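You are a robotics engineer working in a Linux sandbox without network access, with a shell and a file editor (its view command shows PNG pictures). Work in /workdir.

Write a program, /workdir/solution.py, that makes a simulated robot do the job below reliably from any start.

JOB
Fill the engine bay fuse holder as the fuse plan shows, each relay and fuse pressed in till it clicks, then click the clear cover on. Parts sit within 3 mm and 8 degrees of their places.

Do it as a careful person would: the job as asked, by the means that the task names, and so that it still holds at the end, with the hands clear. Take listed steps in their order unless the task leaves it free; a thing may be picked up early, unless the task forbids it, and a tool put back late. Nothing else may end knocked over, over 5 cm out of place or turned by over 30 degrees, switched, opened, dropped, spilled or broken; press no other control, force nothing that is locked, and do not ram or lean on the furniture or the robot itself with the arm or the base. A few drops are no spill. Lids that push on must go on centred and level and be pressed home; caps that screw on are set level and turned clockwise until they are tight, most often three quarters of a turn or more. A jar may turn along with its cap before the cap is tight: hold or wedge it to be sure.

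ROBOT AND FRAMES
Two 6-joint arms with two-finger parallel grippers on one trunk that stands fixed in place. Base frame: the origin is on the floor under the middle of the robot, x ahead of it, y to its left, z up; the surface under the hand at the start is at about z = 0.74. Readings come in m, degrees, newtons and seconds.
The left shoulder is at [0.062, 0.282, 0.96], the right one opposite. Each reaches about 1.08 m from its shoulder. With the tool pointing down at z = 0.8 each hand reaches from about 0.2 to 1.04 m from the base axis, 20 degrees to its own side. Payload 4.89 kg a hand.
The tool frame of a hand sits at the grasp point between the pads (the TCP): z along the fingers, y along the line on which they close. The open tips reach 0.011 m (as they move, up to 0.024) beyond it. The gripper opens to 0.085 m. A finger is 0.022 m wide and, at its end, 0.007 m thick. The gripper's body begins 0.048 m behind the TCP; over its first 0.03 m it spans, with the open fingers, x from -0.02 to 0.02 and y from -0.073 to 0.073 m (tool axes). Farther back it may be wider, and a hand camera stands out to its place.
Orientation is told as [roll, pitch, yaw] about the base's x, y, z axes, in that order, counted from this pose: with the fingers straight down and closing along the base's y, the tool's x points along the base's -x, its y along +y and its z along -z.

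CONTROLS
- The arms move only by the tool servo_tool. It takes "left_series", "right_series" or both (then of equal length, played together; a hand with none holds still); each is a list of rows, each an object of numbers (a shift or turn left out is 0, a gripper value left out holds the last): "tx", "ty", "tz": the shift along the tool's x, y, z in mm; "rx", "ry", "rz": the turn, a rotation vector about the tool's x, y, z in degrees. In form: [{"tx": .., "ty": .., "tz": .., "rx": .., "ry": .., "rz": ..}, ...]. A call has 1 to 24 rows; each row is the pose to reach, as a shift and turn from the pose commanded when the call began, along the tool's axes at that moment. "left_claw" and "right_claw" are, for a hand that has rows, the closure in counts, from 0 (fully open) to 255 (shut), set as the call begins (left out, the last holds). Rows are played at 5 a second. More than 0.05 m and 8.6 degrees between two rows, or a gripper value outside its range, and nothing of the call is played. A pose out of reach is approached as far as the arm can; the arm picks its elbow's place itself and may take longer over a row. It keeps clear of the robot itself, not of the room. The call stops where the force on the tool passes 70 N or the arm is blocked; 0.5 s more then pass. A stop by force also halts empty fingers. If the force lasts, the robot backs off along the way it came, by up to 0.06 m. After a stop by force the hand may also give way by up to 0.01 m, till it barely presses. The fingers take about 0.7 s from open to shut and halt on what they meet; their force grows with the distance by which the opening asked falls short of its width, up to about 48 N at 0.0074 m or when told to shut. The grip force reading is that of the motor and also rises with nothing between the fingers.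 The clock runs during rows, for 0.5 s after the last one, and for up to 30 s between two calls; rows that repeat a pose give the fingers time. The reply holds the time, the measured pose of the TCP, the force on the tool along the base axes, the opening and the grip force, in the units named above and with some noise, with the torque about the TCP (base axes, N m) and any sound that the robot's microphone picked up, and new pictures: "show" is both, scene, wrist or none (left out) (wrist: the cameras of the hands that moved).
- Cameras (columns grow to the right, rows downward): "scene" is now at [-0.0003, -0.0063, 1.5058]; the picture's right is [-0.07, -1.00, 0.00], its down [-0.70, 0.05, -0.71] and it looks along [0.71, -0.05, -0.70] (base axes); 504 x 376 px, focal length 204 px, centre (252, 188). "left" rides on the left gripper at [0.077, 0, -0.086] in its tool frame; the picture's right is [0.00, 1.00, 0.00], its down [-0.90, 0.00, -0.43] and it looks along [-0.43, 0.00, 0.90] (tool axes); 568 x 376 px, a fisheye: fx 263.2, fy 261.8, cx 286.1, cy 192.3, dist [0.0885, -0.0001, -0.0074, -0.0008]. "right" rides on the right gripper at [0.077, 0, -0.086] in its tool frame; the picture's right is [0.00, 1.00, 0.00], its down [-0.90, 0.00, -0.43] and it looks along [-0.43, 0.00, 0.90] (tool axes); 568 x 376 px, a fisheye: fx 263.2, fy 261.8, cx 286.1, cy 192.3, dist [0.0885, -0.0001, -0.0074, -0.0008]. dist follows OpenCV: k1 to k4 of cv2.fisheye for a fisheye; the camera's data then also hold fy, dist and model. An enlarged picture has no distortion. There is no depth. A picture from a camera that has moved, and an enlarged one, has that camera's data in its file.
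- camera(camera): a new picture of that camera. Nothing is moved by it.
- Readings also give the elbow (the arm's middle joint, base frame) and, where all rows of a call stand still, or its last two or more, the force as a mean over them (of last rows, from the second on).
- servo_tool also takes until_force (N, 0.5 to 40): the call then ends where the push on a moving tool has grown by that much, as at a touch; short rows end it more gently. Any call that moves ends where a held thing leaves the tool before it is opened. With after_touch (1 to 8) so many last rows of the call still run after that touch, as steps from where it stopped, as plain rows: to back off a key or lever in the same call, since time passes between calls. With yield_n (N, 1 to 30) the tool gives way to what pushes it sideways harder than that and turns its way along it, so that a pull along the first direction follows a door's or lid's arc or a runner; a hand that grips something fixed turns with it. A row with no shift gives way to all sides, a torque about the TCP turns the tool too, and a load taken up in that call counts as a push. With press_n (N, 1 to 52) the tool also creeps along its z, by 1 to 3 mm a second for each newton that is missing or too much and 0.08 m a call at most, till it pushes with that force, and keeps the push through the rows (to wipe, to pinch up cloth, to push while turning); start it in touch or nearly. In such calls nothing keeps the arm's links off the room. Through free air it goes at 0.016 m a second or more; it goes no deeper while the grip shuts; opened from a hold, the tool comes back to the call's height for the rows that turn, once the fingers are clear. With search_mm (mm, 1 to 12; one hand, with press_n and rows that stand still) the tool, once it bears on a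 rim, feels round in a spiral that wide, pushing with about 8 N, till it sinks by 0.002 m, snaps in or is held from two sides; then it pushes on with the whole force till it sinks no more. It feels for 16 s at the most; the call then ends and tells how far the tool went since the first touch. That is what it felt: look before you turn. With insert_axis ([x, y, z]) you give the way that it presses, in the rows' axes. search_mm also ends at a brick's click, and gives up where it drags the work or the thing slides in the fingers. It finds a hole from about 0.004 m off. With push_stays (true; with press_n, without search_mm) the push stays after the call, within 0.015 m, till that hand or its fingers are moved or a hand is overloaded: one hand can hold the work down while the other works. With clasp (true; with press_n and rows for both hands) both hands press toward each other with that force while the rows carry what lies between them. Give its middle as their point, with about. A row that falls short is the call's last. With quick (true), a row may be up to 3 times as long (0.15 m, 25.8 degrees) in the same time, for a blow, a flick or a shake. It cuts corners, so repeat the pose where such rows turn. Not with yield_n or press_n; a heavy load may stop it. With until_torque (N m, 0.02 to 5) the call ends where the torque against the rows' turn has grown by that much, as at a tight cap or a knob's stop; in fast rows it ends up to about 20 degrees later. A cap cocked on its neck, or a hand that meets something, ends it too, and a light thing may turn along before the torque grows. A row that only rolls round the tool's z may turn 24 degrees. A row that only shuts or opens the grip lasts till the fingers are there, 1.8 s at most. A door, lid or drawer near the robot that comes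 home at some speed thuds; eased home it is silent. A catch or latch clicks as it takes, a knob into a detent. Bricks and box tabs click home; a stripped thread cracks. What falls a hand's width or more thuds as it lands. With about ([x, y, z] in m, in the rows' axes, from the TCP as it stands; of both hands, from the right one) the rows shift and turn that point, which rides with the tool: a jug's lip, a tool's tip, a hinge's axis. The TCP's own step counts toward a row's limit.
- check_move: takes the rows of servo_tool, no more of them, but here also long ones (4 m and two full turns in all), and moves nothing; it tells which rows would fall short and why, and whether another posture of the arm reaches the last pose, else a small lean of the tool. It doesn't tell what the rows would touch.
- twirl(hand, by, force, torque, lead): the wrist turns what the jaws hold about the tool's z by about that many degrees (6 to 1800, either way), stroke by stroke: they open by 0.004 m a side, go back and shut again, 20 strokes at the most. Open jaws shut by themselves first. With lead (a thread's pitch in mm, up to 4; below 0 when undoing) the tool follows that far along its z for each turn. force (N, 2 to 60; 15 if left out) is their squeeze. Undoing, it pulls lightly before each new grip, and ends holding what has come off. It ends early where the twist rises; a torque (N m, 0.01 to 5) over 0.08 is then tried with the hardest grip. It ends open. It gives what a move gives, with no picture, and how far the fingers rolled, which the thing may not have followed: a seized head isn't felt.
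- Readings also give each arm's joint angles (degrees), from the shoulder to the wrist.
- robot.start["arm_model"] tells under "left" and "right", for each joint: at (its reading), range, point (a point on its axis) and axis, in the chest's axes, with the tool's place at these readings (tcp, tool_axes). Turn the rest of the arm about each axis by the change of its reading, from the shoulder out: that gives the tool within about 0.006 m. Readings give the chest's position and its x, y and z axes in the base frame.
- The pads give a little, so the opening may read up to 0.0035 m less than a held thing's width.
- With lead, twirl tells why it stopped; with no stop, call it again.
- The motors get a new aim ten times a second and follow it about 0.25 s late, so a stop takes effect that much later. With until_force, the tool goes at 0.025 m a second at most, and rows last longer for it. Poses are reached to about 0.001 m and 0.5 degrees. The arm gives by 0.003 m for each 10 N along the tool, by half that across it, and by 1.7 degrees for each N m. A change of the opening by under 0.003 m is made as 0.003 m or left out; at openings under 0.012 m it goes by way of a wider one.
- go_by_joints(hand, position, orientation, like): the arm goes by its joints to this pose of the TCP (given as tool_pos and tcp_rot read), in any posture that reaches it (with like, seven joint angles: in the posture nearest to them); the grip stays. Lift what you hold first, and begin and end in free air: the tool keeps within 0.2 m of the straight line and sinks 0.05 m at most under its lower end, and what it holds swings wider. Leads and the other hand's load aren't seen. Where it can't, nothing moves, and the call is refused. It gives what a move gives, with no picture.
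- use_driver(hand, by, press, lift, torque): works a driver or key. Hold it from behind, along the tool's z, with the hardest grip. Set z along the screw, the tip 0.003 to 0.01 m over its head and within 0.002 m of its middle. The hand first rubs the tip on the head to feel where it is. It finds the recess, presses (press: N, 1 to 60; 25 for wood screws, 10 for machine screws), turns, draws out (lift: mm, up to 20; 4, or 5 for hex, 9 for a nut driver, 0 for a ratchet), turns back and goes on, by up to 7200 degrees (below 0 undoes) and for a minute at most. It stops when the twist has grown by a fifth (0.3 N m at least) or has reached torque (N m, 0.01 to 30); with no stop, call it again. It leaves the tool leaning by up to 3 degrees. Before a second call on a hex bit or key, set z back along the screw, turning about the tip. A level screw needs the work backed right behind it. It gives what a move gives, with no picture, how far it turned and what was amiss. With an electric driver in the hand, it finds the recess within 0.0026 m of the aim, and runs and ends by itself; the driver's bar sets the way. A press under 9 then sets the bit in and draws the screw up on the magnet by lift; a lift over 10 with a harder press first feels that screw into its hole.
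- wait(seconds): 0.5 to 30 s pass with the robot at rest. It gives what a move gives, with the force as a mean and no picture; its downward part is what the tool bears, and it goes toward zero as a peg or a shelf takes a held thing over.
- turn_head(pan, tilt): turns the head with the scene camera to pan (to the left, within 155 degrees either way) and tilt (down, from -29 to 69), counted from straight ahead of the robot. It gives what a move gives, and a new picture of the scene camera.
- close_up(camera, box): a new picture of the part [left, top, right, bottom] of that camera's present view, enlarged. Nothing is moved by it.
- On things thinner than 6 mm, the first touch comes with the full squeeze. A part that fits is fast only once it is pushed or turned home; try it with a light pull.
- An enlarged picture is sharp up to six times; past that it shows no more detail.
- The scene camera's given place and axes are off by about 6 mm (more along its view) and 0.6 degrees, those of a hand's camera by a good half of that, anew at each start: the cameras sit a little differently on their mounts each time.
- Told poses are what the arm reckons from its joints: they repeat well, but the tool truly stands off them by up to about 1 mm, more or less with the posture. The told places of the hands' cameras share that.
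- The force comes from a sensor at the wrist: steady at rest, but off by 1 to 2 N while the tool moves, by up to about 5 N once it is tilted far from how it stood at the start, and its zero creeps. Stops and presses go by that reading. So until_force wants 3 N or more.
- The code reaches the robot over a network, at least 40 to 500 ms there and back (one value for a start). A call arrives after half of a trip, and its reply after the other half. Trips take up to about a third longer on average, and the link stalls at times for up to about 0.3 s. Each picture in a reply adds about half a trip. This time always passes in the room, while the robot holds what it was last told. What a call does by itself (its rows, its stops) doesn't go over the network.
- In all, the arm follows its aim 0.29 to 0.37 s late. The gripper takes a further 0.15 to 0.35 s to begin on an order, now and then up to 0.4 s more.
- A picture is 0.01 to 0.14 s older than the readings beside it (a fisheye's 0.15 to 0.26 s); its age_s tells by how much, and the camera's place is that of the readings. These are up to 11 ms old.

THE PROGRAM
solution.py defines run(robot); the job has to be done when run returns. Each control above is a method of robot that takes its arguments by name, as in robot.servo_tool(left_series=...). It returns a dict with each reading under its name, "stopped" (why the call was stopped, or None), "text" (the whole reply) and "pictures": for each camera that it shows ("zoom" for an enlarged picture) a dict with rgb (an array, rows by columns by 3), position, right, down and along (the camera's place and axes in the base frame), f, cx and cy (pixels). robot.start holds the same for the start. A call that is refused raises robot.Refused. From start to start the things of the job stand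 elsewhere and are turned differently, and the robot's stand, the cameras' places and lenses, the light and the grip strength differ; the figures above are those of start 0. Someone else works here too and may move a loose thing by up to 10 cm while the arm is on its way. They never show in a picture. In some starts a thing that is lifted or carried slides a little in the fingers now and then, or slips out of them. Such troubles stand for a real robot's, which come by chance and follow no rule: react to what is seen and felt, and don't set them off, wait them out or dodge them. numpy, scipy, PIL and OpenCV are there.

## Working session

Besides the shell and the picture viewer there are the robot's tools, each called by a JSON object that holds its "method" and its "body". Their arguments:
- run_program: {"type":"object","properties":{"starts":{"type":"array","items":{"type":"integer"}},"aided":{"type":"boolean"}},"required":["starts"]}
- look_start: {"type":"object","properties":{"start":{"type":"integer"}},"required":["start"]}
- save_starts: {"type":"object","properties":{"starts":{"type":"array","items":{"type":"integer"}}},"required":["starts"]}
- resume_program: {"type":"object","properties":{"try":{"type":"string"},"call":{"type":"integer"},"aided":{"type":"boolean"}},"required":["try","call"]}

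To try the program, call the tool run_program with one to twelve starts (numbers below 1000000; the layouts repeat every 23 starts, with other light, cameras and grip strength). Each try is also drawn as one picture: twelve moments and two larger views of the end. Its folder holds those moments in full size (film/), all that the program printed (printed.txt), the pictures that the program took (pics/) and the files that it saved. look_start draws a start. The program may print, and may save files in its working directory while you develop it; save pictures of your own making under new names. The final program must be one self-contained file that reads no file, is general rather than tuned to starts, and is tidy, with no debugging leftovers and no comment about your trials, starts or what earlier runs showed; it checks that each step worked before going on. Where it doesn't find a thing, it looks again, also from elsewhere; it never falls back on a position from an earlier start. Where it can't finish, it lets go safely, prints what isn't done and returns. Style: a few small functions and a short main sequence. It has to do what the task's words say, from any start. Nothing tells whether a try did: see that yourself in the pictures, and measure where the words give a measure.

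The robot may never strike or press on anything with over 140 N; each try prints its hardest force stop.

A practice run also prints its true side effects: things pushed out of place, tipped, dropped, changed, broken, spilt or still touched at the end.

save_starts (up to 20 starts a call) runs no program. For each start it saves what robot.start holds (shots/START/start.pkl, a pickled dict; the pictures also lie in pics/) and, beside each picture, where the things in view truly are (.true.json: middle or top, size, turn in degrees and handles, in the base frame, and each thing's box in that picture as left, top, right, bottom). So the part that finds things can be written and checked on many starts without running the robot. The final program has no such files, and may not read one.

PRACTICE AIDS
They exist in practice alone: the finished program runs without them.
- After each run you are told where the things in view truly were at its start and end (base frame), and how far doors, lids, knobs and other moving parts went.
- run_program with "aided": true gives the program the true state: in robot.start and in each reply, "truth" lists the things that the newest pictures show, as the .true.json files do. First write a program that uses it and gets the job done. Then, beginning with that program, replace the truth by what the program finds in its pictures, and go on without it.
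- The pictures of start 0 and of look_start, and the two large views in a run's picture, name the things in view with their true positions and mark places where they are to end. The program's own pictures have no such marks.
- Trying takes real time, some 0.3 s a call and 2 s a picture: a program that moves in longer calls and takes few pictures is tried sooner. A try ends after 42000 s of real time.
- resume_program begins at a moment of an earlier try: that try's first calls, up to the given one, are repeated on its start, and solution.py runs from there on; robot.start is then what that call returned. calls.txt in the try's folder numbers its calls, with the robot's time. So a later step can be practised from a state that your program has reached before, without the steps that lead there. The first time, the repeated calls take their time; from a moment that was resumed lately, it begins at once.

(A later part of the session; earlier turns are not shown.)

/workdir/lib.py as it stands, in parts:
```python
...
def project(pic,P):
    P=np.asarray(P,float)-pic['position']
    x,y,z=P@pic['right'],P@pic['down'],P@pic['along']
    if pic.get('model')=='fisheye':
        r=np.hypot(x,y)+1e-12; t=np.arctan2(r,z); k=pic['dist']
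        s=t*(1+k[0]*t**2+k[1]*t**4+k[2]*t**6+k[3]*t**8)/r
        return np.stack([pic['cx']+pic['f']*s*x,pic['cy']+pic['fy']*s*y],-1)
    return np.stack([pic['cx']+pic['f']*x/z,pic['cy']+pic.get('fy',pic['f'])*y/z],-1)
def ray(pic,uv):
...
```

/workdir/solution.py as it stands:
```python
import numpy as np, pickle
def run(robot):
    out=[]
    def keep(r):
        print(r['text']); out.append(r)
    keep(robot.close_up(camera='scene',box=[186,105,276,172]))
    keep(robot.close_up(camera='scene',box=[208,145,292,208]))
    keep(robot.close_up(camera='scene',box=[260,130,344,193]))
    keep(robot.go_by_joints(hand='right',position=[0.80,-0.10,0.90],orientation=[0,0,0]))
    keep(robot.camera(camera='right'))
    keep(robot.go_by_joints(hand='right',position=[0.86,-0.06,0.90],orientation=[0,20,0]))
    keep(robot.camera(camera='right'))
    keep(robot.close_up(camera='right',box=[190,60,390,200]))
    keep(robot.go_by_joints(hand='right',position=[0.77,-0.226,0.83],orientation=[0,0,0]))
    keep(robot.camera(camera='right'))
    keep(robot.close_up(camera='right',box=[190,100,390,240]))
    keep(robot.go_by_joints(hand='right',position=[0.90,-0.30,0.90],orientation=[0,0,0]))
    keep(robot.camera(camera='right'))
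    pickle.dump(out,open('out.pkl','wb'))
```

View /workdir/pics/m.png

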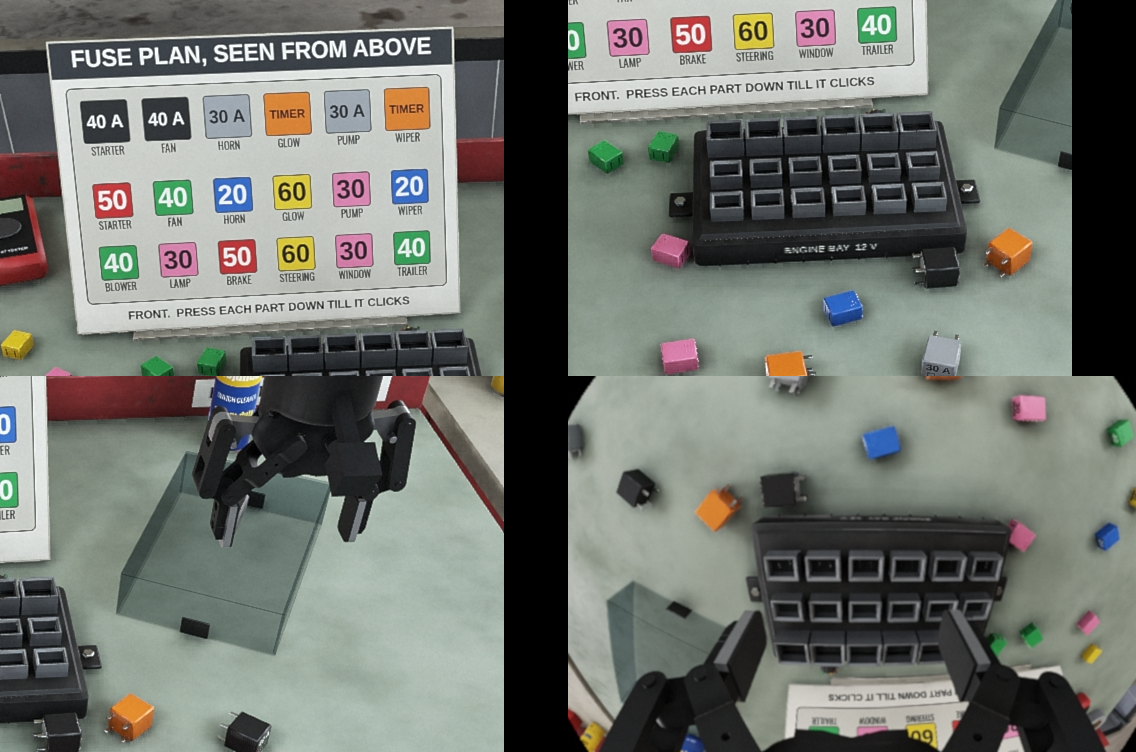

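```bash
cd /workdir; cat > mot.py <<'E'
import numpy as np, pickle, cv2
from scipy.spatial.transform import Rotation as Rot
DOWN=np.diag([-1.,1.,-1.])
def rpy2R(r): return Rot.from_euler('xyz',r,degrees=True).as_matrix()@DOWN
def R2rpy(R): return Rot.from_matrix(R@DOWN).as_euler('xyz',degrees=True)
class Arm:
    def __init__(s,robot,h):
        s.robot,s.h=robot,h; s.take(robot.start)
    def take(s,r):
        s.r=r; s.p=np.array(r[s.h+'_tool_pos']); s.R=rpy2R(r[s.h+'_tcp_rot']); s.F=np.array(r[s.h+'_force']); s.gap=r[s.h+'_finger_gap']; return r
    def rows(s,p,R,step=0.04,ang=8):
        d=s.R.T@(np.array(p)-s.p); w=Rot.from_matrix(s.R.T@R).as_rotvec(degrees=True)
        n=int(max(1,np.ceil(np.linalg.norm(d)/step),np.ceil(np.linalg.norm(w)/ang)))
        return [dict(zip(('tx','ty','tz','rx','ry','rz'),map(float,np.r_[d*1000,w]*(i+1)/n))) for i in range(n)]
    def servo(s,rows,claw=None,**k):
        a={s.h+'_series':rows}
        if claw is not None: a[s.h+'_claw']=int(claw)
        return s.take(s.robot.servo_tool(**a,**k))
    def go(s,p,R=None,claw=None,step=0.04,**k):
        R=s.R if R is None else (rpy2R(R) if np.ndim(R)==1 else R)
        while True:
            rows=s.rows(p,R,step); r=s.servo(rows[:24],claw,**k)
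            if len(rows)<=24 or r['stopped']: return r
    def say(s,t=''):
        extra=[l for l in s.r['text'].split('\n') if not l.startswith(('left_','right_','chest','head','time_s'))]
        print(t,s.h,s.p.round(4),R2rpy(s.R).round(1),'F',s.F,'gap',s.gap,'t',s.r['time_s'],s.r['stopped'],extra)
E
cat > body.py <<'E'
def run(robot):
    out=[]
    A=Arm(robot,'right')
    def shot(box=None):
        r=robot.close_up(camera='right',box=box) if box else robot.camera(camera='right'); out.append(r)
    A.go([0.80,-0.10,0.92],[0,0,0]); A.say()
    A.go([0.82,-0.04,0.84],[0,0,0]); A.say(); shot(); shot([180,60,400,206])
    A.go([0.87,-0.04,0.86],[0,20,0]); A.say(); shot(); shot([180,100,400,246])
    A.go([0.80,-0.04,0.86],[0,0,0]); A.say()
    A.go([0.80,-0.04,0.84],[0,-30,0]); A.say(); shot(); shot([180,100,400,246])
    A.go([0.77,-0.226,0.86],[0,0,0]); A.say()
    A.go([0.77,-0.226,0.81],[0,0,0]); A.say(); shot(); shot([226,130,346,210])
    A.go([0.715,-0.075,0.86],[0,0,0]); A.say()
    A.go([0.715,-0.075,0.80],[0,0,0]); A.say(); shot(); shot([226,130,346,210])
    A.go([0.715,-0.075,0.90],[0,0,0]); A.say()
    A.go([0.93,-0.32,0.90],[0,0,0]); A.say(); shot()
    A.go([0.85,-0.32,0.86],[0,-30,0]); A.say(); shot()
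    pickle.dump(out,open('out.pkl','wb'))
E
cat mot.py body.py > solution.py
cat > mont.py <<'E'
import cv2,glob,numpy as np,sys
def mont(ims,cols=3,out='pics/m.png',scale=1):
    H=max(i.shape[0] for i in ims);W=max(i.shape[1] for i in ims)
    ims=[cv2.copyMakeBorder(i,0,H-i.shape[0],0,W-i.shape[1],0) for i in ims]
    while len(ims)%cols: ims.append(ims[0]*0)
    m=np.vstack([np.hstack(ims[i:i+cols]) for i in range(0,len(ims),cols)])
    if scale!=1: m=cv2.resize(m,None,fx=scale,fy=scale,interpolation=cv2.INTER_AREA if scale<1 else cv2.INTER_CUBIC)
    cv2.imwrite(out,m)
if __name__=='__main__':
    d=sys.argv[1]
    if d=='last': d=sorted(glob.glob('runs/*'))[-1]
    fs=sorted(f for f in glob.glob(d+'/pics/*.png') if '/000_' not in f)
    a,b=(int(sys.argv[2]),int(sys.argv[3])) if len(sys.argv)>3 else (0,99)
    fs=fs[a:b]; print([f.split('/')[-1] for f in fs])
    mont([cv2.imread(f) for f in fs],int(sys.argv[4]) if len(sys.argv)>4 else 3,scale=float(sys.argv[5]) if len(sys.argv)>5 else 1)
E
```

```text
(no output)
```

{"method": "run_program", "body": {"starts": [0]}}

```text
start 0: the program ran to its end; ended at 22 s after 24 calls; force stops 0; side effects: none; picture: runs/004_start0/film.png
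truly, at the start (base frame, m): black cube relay middle [0.743, -0.325, 0.752], turned -41.0 degrees; black cube relay middle [0.754, -0.16, 0.752], turned 2.0 degrees; grey cube relay middle [0.671, -0.433, 0.752], turned -88.0 degrees; orange cube relay middle [0.641, -0.027, 0.752], turned -174.0 degrees; grey cube relay middle [0.652, -0.152, 0.752], turned -108.0 degrees; orange cube relay middle [0.768, -0.226, 0.752], turned 41.0 degrees; red cartridge fuse middle [0.784, 0.343, 0.748], turned -170.0 degrees; green cartridge fuse middle [0.935, 0.14, 0.748], turned 133.0 degrees; blue cartridge fuse middle [0.791, 0.213, 0.748], turned 37.0 degrees; yellow cartridge fuse middle [0.738, 0.263, 0.748], turned -13.0 degrees; pink cartridge fuse middle [0.797, 0.073, 0.748], turned 152.0 degrees; blue cartridge fuse middle [0.715, -0.075, 0.748], turned 16.0 degrees; green cartridge fuse middle [0.667, 0.197, 0.748], turned 37.0 degrees; pink cartridge fuse middle [0.67, 0.064, 0.748], turned 8.0 degrees; red cartridge fuse middle [0.68, 0.39, 0.748], turned -120.0 degrees; yellow cartridge fuse middle [0.99, 0.291, 0.748], turned 68.0 degrees
truly, at the end (base frame, m): black cube relay middle [0.743, -0.325, 0.752], turned -41.0 degrees; black cube relay middle [0.754, -0.16, 0.752], turned 2.0 degrees; grey cube relay middle [0.671, -0.433, 0.752], turned -88.0 degrees; orange cube relay middle [0.641, -0.027, 0.752], turned -174.0 degrees; grey cube relay middle [0.652, -0.152, 0.752], turned -108.0 degrees; orange cube relay middle [0.768, -0.226, 0.752], turned 41.0 degrees; red cartridge fuse middle [0.784, 0.343, 0.748], turned -170.0 degrees; green cartridge fuse middle [0.935, 0.14, 0.748], turned 133.0 degrees; blue cartridge fuse middle [0.791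, 0.213, 0.748], turned 37.0 degrees; yellow cartridge fuse middle [0.738, 0.263, 0.748], turned -13.0 degrees; pink cartridge fuse middle [0.797, 0.073, 0.748], turned 152.0 degrees; blue cartridge fuse middle [0.715, -0.075, 0.748], turned 16.0 degrees; green cartridge fuse middle [0.667, 0.197, 0.748], turned 37.0 degrees; pink cartridge fuse middle [0.67, 0.064, 0.748], turned 8.0 degrees; red cartridge fuse middle [0.68, 0.39, 0.748], turned -120.0 degrees; yellow cartridge fuse middle [0.99, 0.291, 0.748], turned 68.0 degrees
 right [ 0.7999 -0.1009  0.9199] [0. 0. 0.] F [-0.5  0.2 -0.1] gap 0.0852 t 2.8 None ["right joints allow a turn about the tool's z of: [160.0, -180.0]"]
 right [ 0.8202 -0.0399  0.8402] [-0.1  0.   0. ] F [-0.4  0.7  0.5] gap 0.0852 t 4.1 None ["right joints allow a turn about the tool's z of: [150.0, -190.0]"]
 right [ 0.846  -0.0398  0.8498] [ 0.2 10.2  0. ] F [0.1 0.6 0. ] gap 0.0852 t 5.6 None ['right hand out of reach, approached as far as the arm can: row 2 (row 2: joint 3 at its end (1 is at the shoulder); short by 0.008 m and 3.0 degrees)', "right joints allow a turn about the tool's z of: [160.0, -190.0]"]
 right [ 0.8    -0.0396  0.8601] [0.  0.1 0. ] F [-0.8  0.6  0.2] gap 0.0852 t 8.1 None ["right joints allow a turn about the tool's z of: [150.0, -190.0]"]
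 right [ 0.8006 -0.0398  0.8404] [ -0.2 -29.8   0.1] F [-1.4 -0.9 -0.1] gap 0.0852 t 9.7 None ["right joints allow a turn about the tool's z of: [150.0, -190.0]"]
 right [ 0.7696 -0.2262  0.8601] [ 0.3 -0.2  0.1] F [-1.3  0.6 -0.2] gap 0.0852 t 11.7 None ["right joints allow a turn about the tool's z of: [170.0, -180.0]"]
 right [ 0.77   -0.2261  0.8095] [-0.4  0.   0.2] F [-0.7 -0.2 -0.1] gap 0.0852 t 13.0 None ["right joints allow a turn about the tool's z of: [170.0, -180.0]"]
 right [ 0.7153 -0.075   0.8608] [-0.  -0.1 -0.4] F [-0.6 -0.4 -0.3] gap 0.0852 t 15.0 None ["right joints allow a turn about the tool's z of: [150.0, -190.0]"]
 right [ 0.7144 -0.0753  0.7997] [0.1 0.1 0.1] F [-0.5 -0.1  0.5] gap 0.0852 t 16.1 None ["right joints allow a turn about the tool's z of: [150.0, -190.0]"]
 right [ 0.7157 -0.0748  0.9002] [0.1 0.1 0.1] F [-0.3 -0.1 -0.9] gap 0.0852 t 17.8 None ["right joints allow a turn about the tool's z of: [150.0, -190.0]"]
 right [ 0.9297 -0.3203  0.9005] [0.2 0.1 0.2] F [-0.7  0.   0. ] gap 0.0852 t 20.3 None ["right joints allow a turn about the tool's z of: [170.0, -170.0]"]
 right [ 0.8504 -0.3196  0.8593] [ -0.2 -30.3  -0.1] F [-1.1 -1.5 -0.3] gap 0.0852 t 22.0 None ["right joints allow a turn about the tool's z of: [170.0, -170.0]"]
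```

```bash
cd /workdir; python3 mont.py last; ls runs/*4_start0
```

```text
['003_right.png', '004_zoom.png', '007_right.png', '008_zoom.png', '011_right.png', '012_zoom.png', '016_right.png', '017_zoom.png', '020_right.png', '021_zoom.png', '025_right.png', '027_right.png']
calls.txt
film
film.png
out.pkl
pics
printed.txt
solution.py
```

View /workdir/pics/m.png

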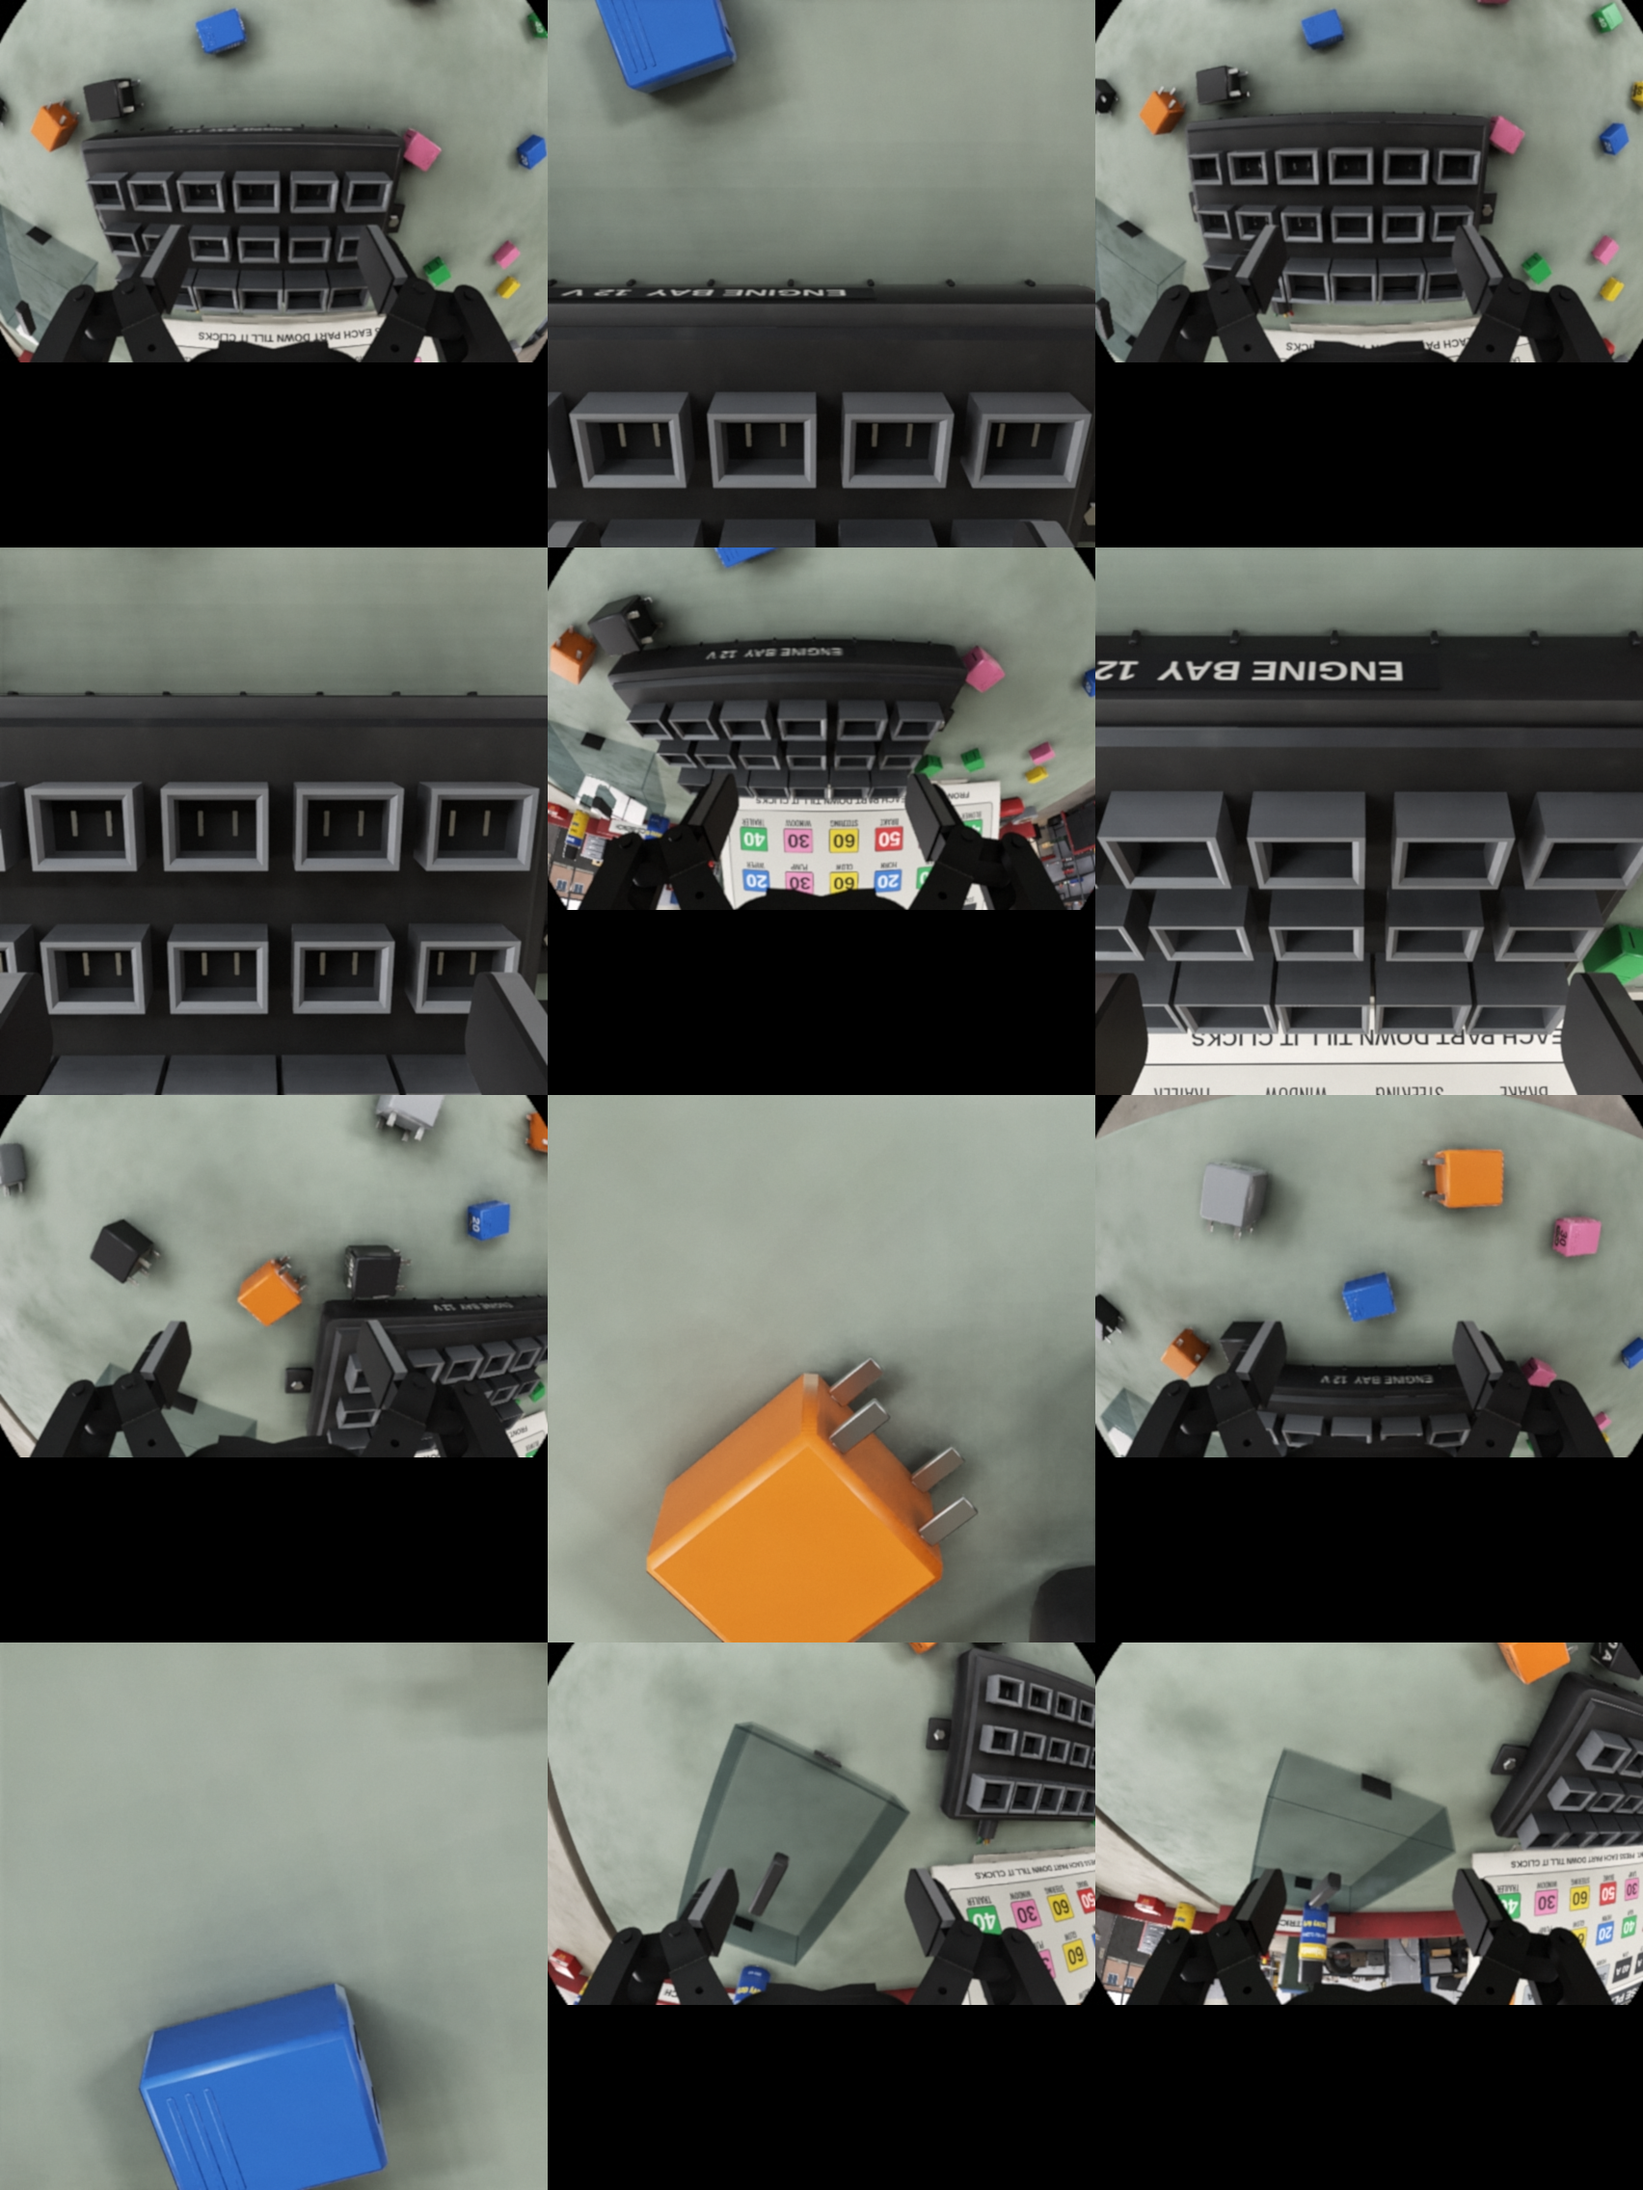

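```bash
cd /workdir; cat >> lib.py <<'E'
import json,glob
def load(f):
    d=json.load(open(f.replace('.png','.json')))
    p={k:(np.array(v) if isinstance(v,list) else v) for k,v in d.items()}
    p['rgb']=cv2.imread(f)[:,:,::-1].copy(); return p
def tri(obs):
    A=np.zeros((3,3));b=np.zeros(3)
    for p,uv in obs:
        v=ray(p,uv);M=np.eye(3)-np.outer(v,v);A+=M;b+=M@p['position']
    X=np.linalg.solve(A,b); return X,[np.round(project(p,X)-uv,1) for p,uv in obs]
def ortho(pic,c,z,half,res,yaw=0):
    n=[int(2*h/res) for h in half]
    a,b=np.meshgrid((np.arange(n[0])+.5)*res-half[0],(np.arange(n[1])+.5)*res-half[1],indexing='ij')
    cs,sn=np.cos(np.radians(yaw)),np.sin(np.radians(yaw))
    P=np.stack([c[0]-a*cs+b*sn,c[1]-a*sn-b*cs,np.full_like(a,z)],-1)
    uv=project(pic,P).astype(np.float32)
    return cv2.remap(pic['rgb'],uv[...,0],uv[...,1],cv2.INTER_CUBIC)
E
cat runs/004_start0/pics/008_zoom.json; echo; cat runs/004_start0/pics/007_right.json; echo
python3 -c "
from lib import *
from mont import mont
P={n:load(glob.glob(f'runs/004_start0/pics/{n:03d}_*.png')[0]) for n in (3,4,7,8,11,12,16,17,20,21,25,27)}
s=1704/1659
# front row, 3rd visible socket: outer top corners
for a,b,c in [((851-553,417),(297,803-553),(1408-1106,851-553)),((962-553,417),(407,803-553),(1528-1106,851-553)),((851-553,492),(297,879-553),(1405-1106,896-553)),((955-553,492),(404,879-553),(1517-1106,896-553))]:
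    print(tri([(P[4],np.array(a)*s),(P[8],np.array(b)*s),(P[12],np.array(c)*s)]))
"

```

```text
{"position": [0.7855, -0.0405, 0.9489], "right": [-0.0013, 1.0, 0.0029], "down": [0.9655, 0.0006, 0.2604], "along": [0.2604, 0.0032, -0.9655], "f": 629.2, "cx": 272.8, "cy": 335.7, "age_s": 0.253}
{"position": [0.7855, -0.0404, 0.9488], "right": [-0.0013, 1.0, 0.0029], "down": [0.9654, 0.0006, 0.2608], "along": [0.2608, 0.0031, -0.9653], "f": 263.2, "cx": 286.1, "cy": 192.3, "fy": 261.8, "dist": [0.0885, -0.0001, -0.0074, -0.0008], "model": "fisheye", "age_s": 0.237}
(array([ 0.80727752, -0.03125151,  0.78706   ]), [array([-0.9,  4.6]), array([ 1.7, -3.1]), array([-0.9, -2. ])])
(array([ 0.80727285, -0.00234783,  0.78692503]), [array([-0.7,  4.6]), array([ 0.8, -3.1]), array([-0., -2.])])
(array([ 0.82917734, -0.03083197,  0.7861298 ]), [array([-1.5, -0.2]), array([1.9, 0.1]), array([-0.3,  0. ])])
(array([ 0.82919425, -0.00131558,  0.78592517]), [array([ 0.9, -0.3]), array([1.9, 0. ]), array([-2.9, -0.1])])
```

```bash
cd /workdir; cat > body.py <<'E'
def run(robot):
    out=[]
    A=Arm(robot,'right')
    def shot(box=None):
        r=robot.close_up(camera='right',box=box) if box else robot.camera(camera='right'); out.append(r)
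    A.go([0.80,-0.10,0.92],[0,0,0])
    A.go([0.87,-0.05,0.90],[0,0,0]); shot([156,20,416,250])
    A.go([0.90,-0.10,0.86],[0,0,0]); shot([166,20,406,240])
    A.go([0.86,-0.02,0.86],[0,0,-90]); shot([166,20,406,240])
    A.go([0.86,-0.09,0.86],[0,0,-90]); shot([166,20,406,240])
    A.go([0.86,-0.15,0.90],[0,0,0]); 
    A.go([0.86,-0.15,0.84],[0,0,90]);  shot([166,60,406,280])
    A.go([0.86,-0.15,0.82],[0,-35,90]);  A.say(); shot([166,20,406,240])
    A.go([0.86,-0.15,0.92],[0,0,0]); 
    A.go([1.0,-0.33,0.92],[0,0,0]); A.say();shot([136,0,436,300])
    A.go([0.93,-0.33,0.90],[0,0,90]); shot([136,0,436,300])
    A.go([0.96,-0.28,0.87],[0,-15,90]); shot([136,0,436,300])
E
cat mot.py body.py > solution.py
```

```text
(no output)
```

{"method": "run_program", "body": {"starts": [0]}}

```text
start 0: the program ran to its end; ended at 30 s after 21 calls; force stops 0; side effects: none; picture: runs/005_start0/film.png
truly, at the start (base frame, m): black cube relay middle [0.743, -0.325, 0.752], turned -41.0 degrees; black cube relay middle [0.754, -0.16, 0.752], turned 2.0 degrees; grey cube relay middle [0.671, -0.433, 0.752], turned -88.0 degrees; orange cube relay middle [0.641, -0.027, 0.752], turned -174.0 degrees; grey cube relay middle [0.652, -0.152, 0.752], turned -108.0 degrees; orange cube relay middle [0.768, -0.226, 0.752], turned 41.0 degrees; red cartridge fuse middle [0.784, 0.343, 0.748], turned -170.0 degrees; green cartridge fuse middle [0.935, 0.14, 0.748], turned 133.0 degrees; blue cartridge fuse middle [0.791, 0.213, 0.748], turned 37.0 degrees; yellow cartridge fuse middle [0.738, 0.263, 0.748], turned -13.0 degrees; pink cartridge fuse middle [0.797, 0.073, 0.748], turned 152.0 degrees; blue cartridge fuse middle [0.715, -0.075, 0.748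], turned 16.0 degrees; green cartridge fuse middle [0.667, 0.197, 0.748], turned 37.0 degrees; pink cartridge fuse middle [0.67, 0.064, 0.748], turned 8.0 degrees; red cartridge fuse middle [0.68, 0.39, 0.748], turned -120.0 degrees; yellow cartridge fuse middle [0.99, 0.291, 0.748], turned 68.0 degrees
truly, at the end (base frame, m): black cube relay middle [0.743, -0.325, 0.752], turned -41.0 degrees; black cube relay middle [0.754, -0.16, 0.752], turned 2.0 degrees; grey cube relay middle [0.671, -0.433, 0.752], turned -88.0 degrees; orange cube relay middle [0.641, -0.027, 0.752], turned -174.0 degrees; grey cube relay middle [0.652, -0.152, 0.752], turned -108.0 degrees; orange cube relay middle [0.768, -0.226, 0.752], turned 41.0 degrees; red cartridge fuse middle [0.784, 0.343, 0.748], turned -170.0 degrees; green cartridge fuse middle [0.935, 0.14, 0.748], turned 133.0 degrees; blue cartridge fuse middle [0.791, 0.213, 0.748], turned 37.0 degrees; yellow cartridge fuse middle [0.738, 0.263, 0.748], turned -13.0 degrees; pink cartridge fuse middle [0.797, 0.073, 0.748], turned 152.0 degrees; blue cartridge fuse middle [0.715, -0.075, 0.748], turned 16.0 degrees; green cartridge fuse middle [0.667, 0.197, 0.748], turned 37.0 degrees; pink cartridge fuse middle [0.67, 0.064, 0.748], turned 8.0 degrees; red cartridge fuse middle [0.68, 0.39, 0.748], turned -120.0 degrees; yellow cartridge fuse middle [0.99, 0.291, 0.748], turned 68.0 degrees
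 right [ 0.8605 -0.1498  0.8202] [ -0.2 -34.8  90.2] F [-1.2  0.1 -0.2] gap 0.0852 t 19.4 None ["right joints allow a turn about the tool's z of: [260.0, -80.0]"]
 right [ 0.9516 -0.2705  0.9199] [ 0.4 -0.5 -0.1] F [-0.1  0.2 -0.2] gap 0.0852 t 24.6 None ['right hand out of reach, approached as far as the arm can: row 5 (row 5: joint 3 at its end (1 is at the shoulder); short by 0.039 m and 0.0 degrees)', "right joints allow a turn about the tool's z of: [170.0, -170.0]"]
```

```bash
cd /workdir; python3 mont.py last
```

```text
['003_zoom.png', '006_zoom.png', '008_zoom.png', '010_zoom.png', '014_zoom.png', '017_zoom.png', '021_zoom.png', '023_zoom.png', '026_zoom.png']
```

View /workdir/pics/m.png

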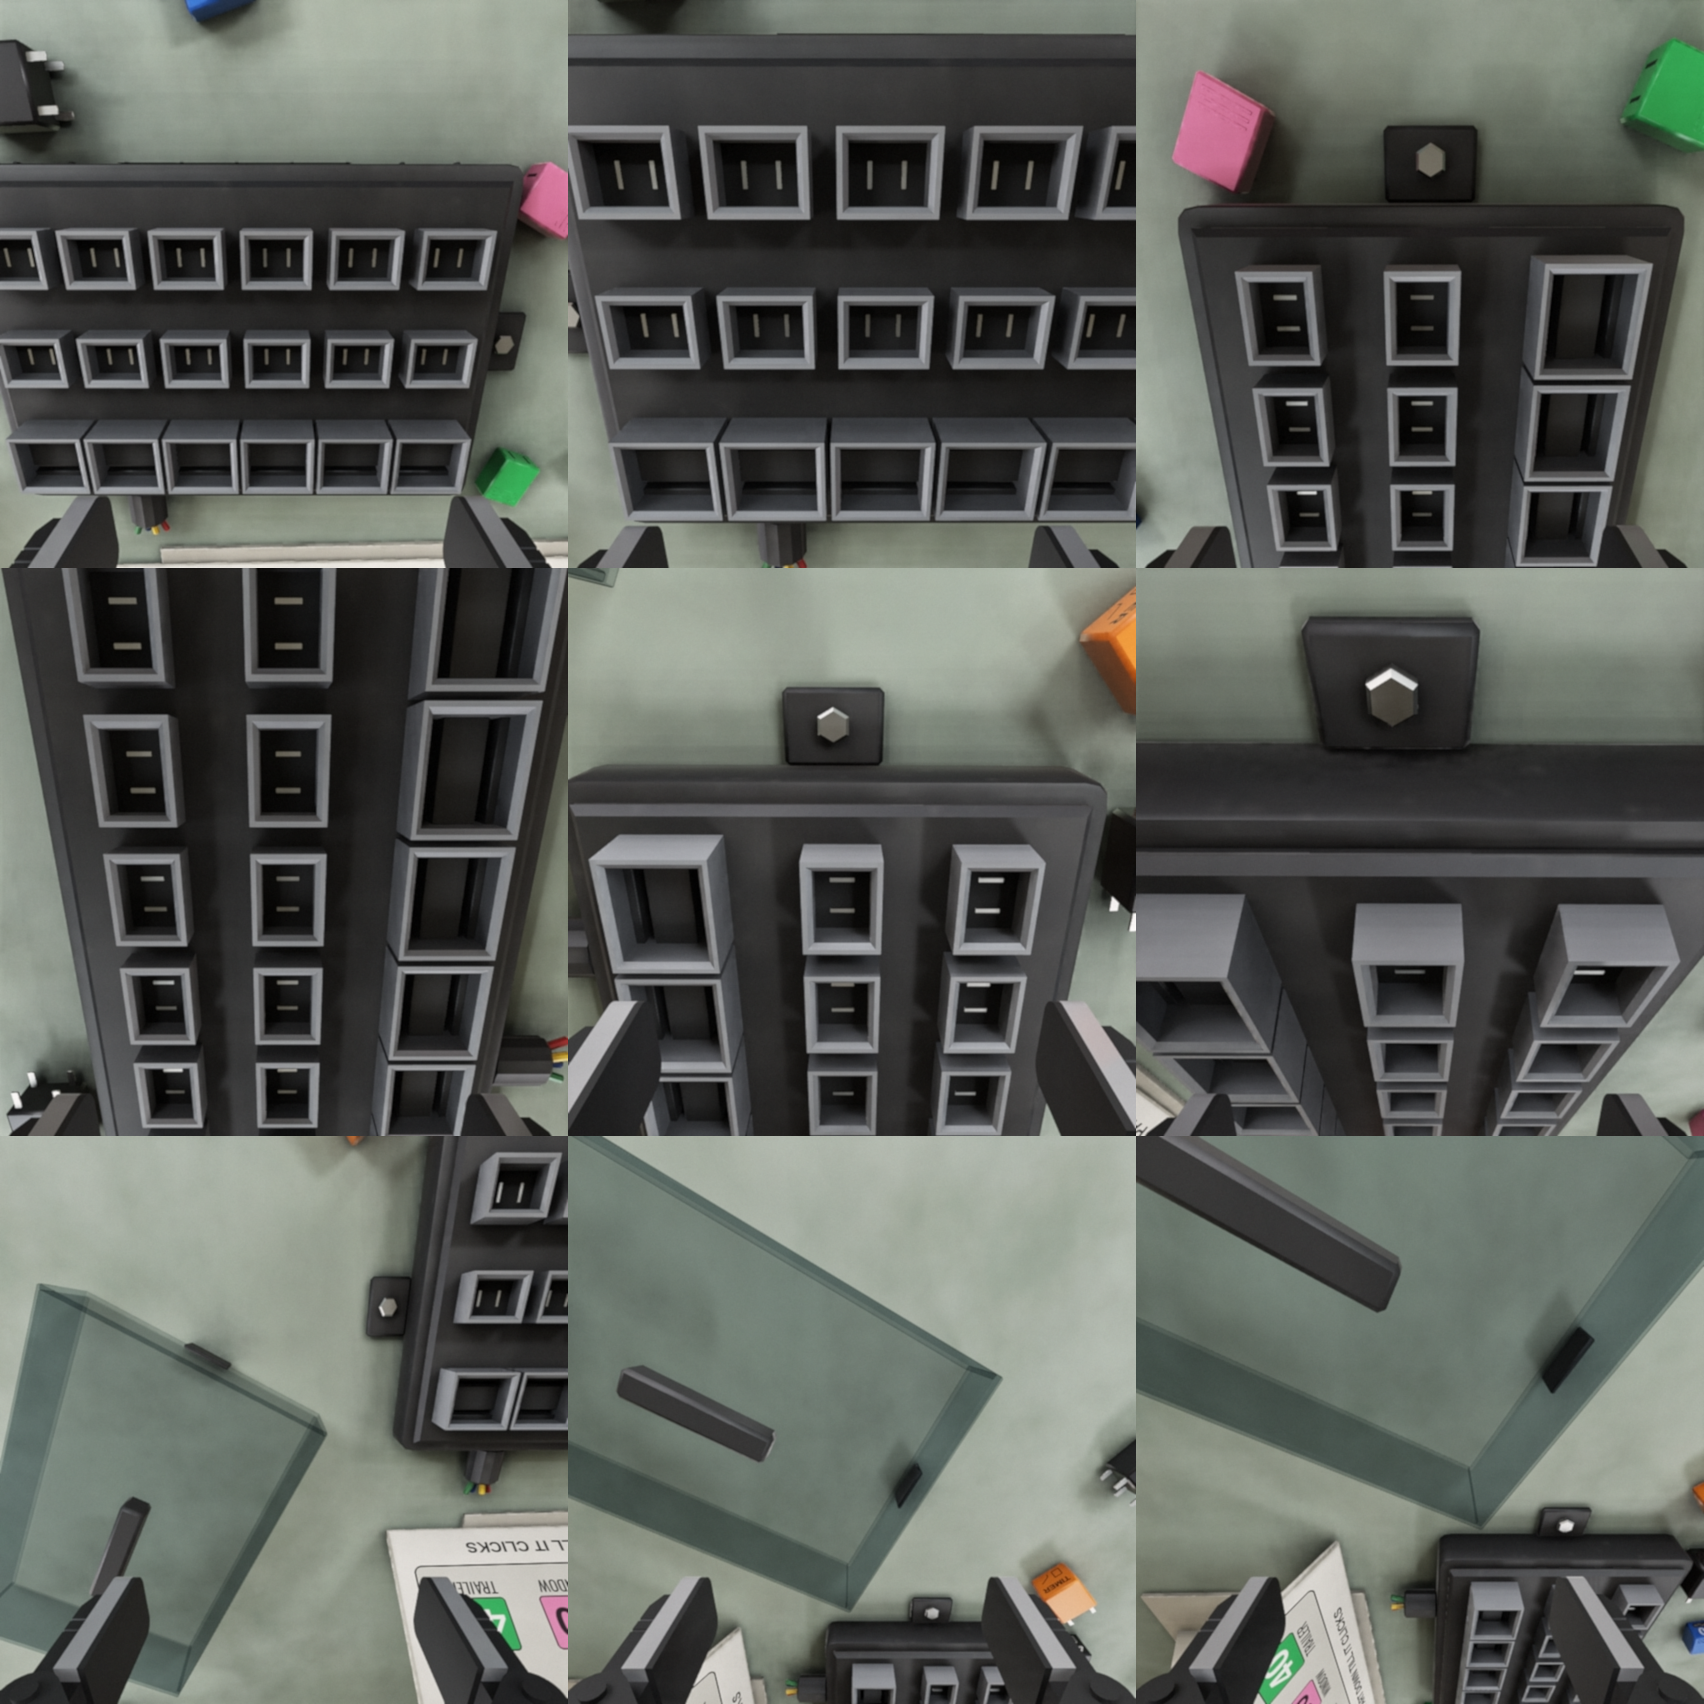

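```bash
cd /workdir; python3 -c "
from lib import *
from mont import mont
P={n:load(glob.glob(f'runs/005_start0/pics/{n:03d}_*.png')[0]) for n in (3,6,8,10,14,17,21,23,26)}
def T(*o):
    X,e=tri([(P[n],np.array(uv,float)-np.array(off[n])) for n,uv in o]); print(X.round(4),[list(x) for x in e] if max(abs(np.array(e)).ravel())>3 else '')
off={3:(0,0),6:(568,0),8:(1136,0),10:(0,568),14:(568,568),17:(1136,568),21:(0,1136),23:(568,1136),26:(1136,1136)}
print('mid row rightmost(y-) socket top outer corners')
T((14,(800,871)),(17,(1353,966))); T((14,(882,871)),(17,(1463,966))); T((14,(803,953)),(17,(1365,1026))); T((14,(880,953)),(17,(1454,1026)))
print('its foot'); T((14,(803,845)),(17,(1356,905))); T((14,(882,845)),(17,(1462,905)))
print('front row'); T((14,(960,871)),(17,(1565,966))); T((14,(1044,871)),(17,(1677,966)))
print('relay'); T((14,(706,865)),(17,(1227,952))); T((14,(716,975)),(17,(1268,1024)));T((14,(724,836)),(17,(1244,895)))
print('bolt'); T((14,(833,727)),(17,(1392,700)))
print('cover corners')
T((21,(38,1284)),(23,(1002,1378)))
T((21,(326,1433)),(23,(850,1612)),(26,(1480,1528)))
print('handle')
T((21,(150,1503)),(23,(762,1462)),(26,(1386,1312)))
T((21,(130,1497)),(23,(773,1442)),(26,(1399,1275)))
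T((21,(92,1592)),(23,(626,1370)))
print('bottom corner'); T((21,(86,1295)),(23,(971,1366)),(26,(1690,1150)));T((21,(317,1414)),(23,(848,1563)),(26,(1470,1468)))
a=ortho(P[3],(0.86,-0.07),0.786,(0.08,0.13),0.0002)
b=ortho(P[10],(0.86,-0.07),0.786,(0.08,0.13),0.0002)
for im in (a,b):
    im[::50,:]=(255,255,0); im[:,::50]=(255,255,0)
mont([a[:,:,::-1],b[:,:,::-1]],1)
"

```

```text
mid row rightmost(y-) socket top outer corners
[ 0.8741 -0.1724  0.786 ] 
[ 0.8515 -0.1725  0.7861] 
[ 0.8739 -0.1471  0.7869] 
[ 0.8516 -0.1472  0.7869] 
its foot
[ 0.8741 -0.175   0.7719] 
[ 0.8511 -0.1751  0.7719] 
front row
[ 0.8303 -0.1726  0.7861] 
[ 0.8073 -0.1728  0.7862] 
relay
[ 0.9004 -0.1729  0.7829] 
[ 0.9019 -0.1352  0.7801] 
[ 0.8974 -0.1776  0.7714] 
bolt
[ 0.8657 -0.2052  0.7475] 
cover corners
[ 0.8577 -0.3855  0.7926] 
[ 0.9298 -0.2455  0.7923] 
handle
[ 0.9711 -0.3464  0.8002] [[np.float64(2.1), np.float64(5.2)], [np.float64(5.4), np.float64(-1.3)], [np.float64(1.1), np.float64(-2.4)]]
[ 0.966  -0.3567  0.8013] [[np.float64(2.2), np.float64(4.0)], [np.float64(2.7), np.float64(-1.1)], [np.float64(3.3), np.float64(-2.7)]]
[ 1.0261 -0.3896  0.808 ] 
bottom corner
[ 0.8591 -0.3866  0.739 ] [[np.float64(1.7), np.float64(0.6)], [np.float64(-1.9), np.float64(-0.8)], [np.float64(5.2), np.float64(-1.5)]]
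[ 0.9305 -0.2462  0.7388] 
```

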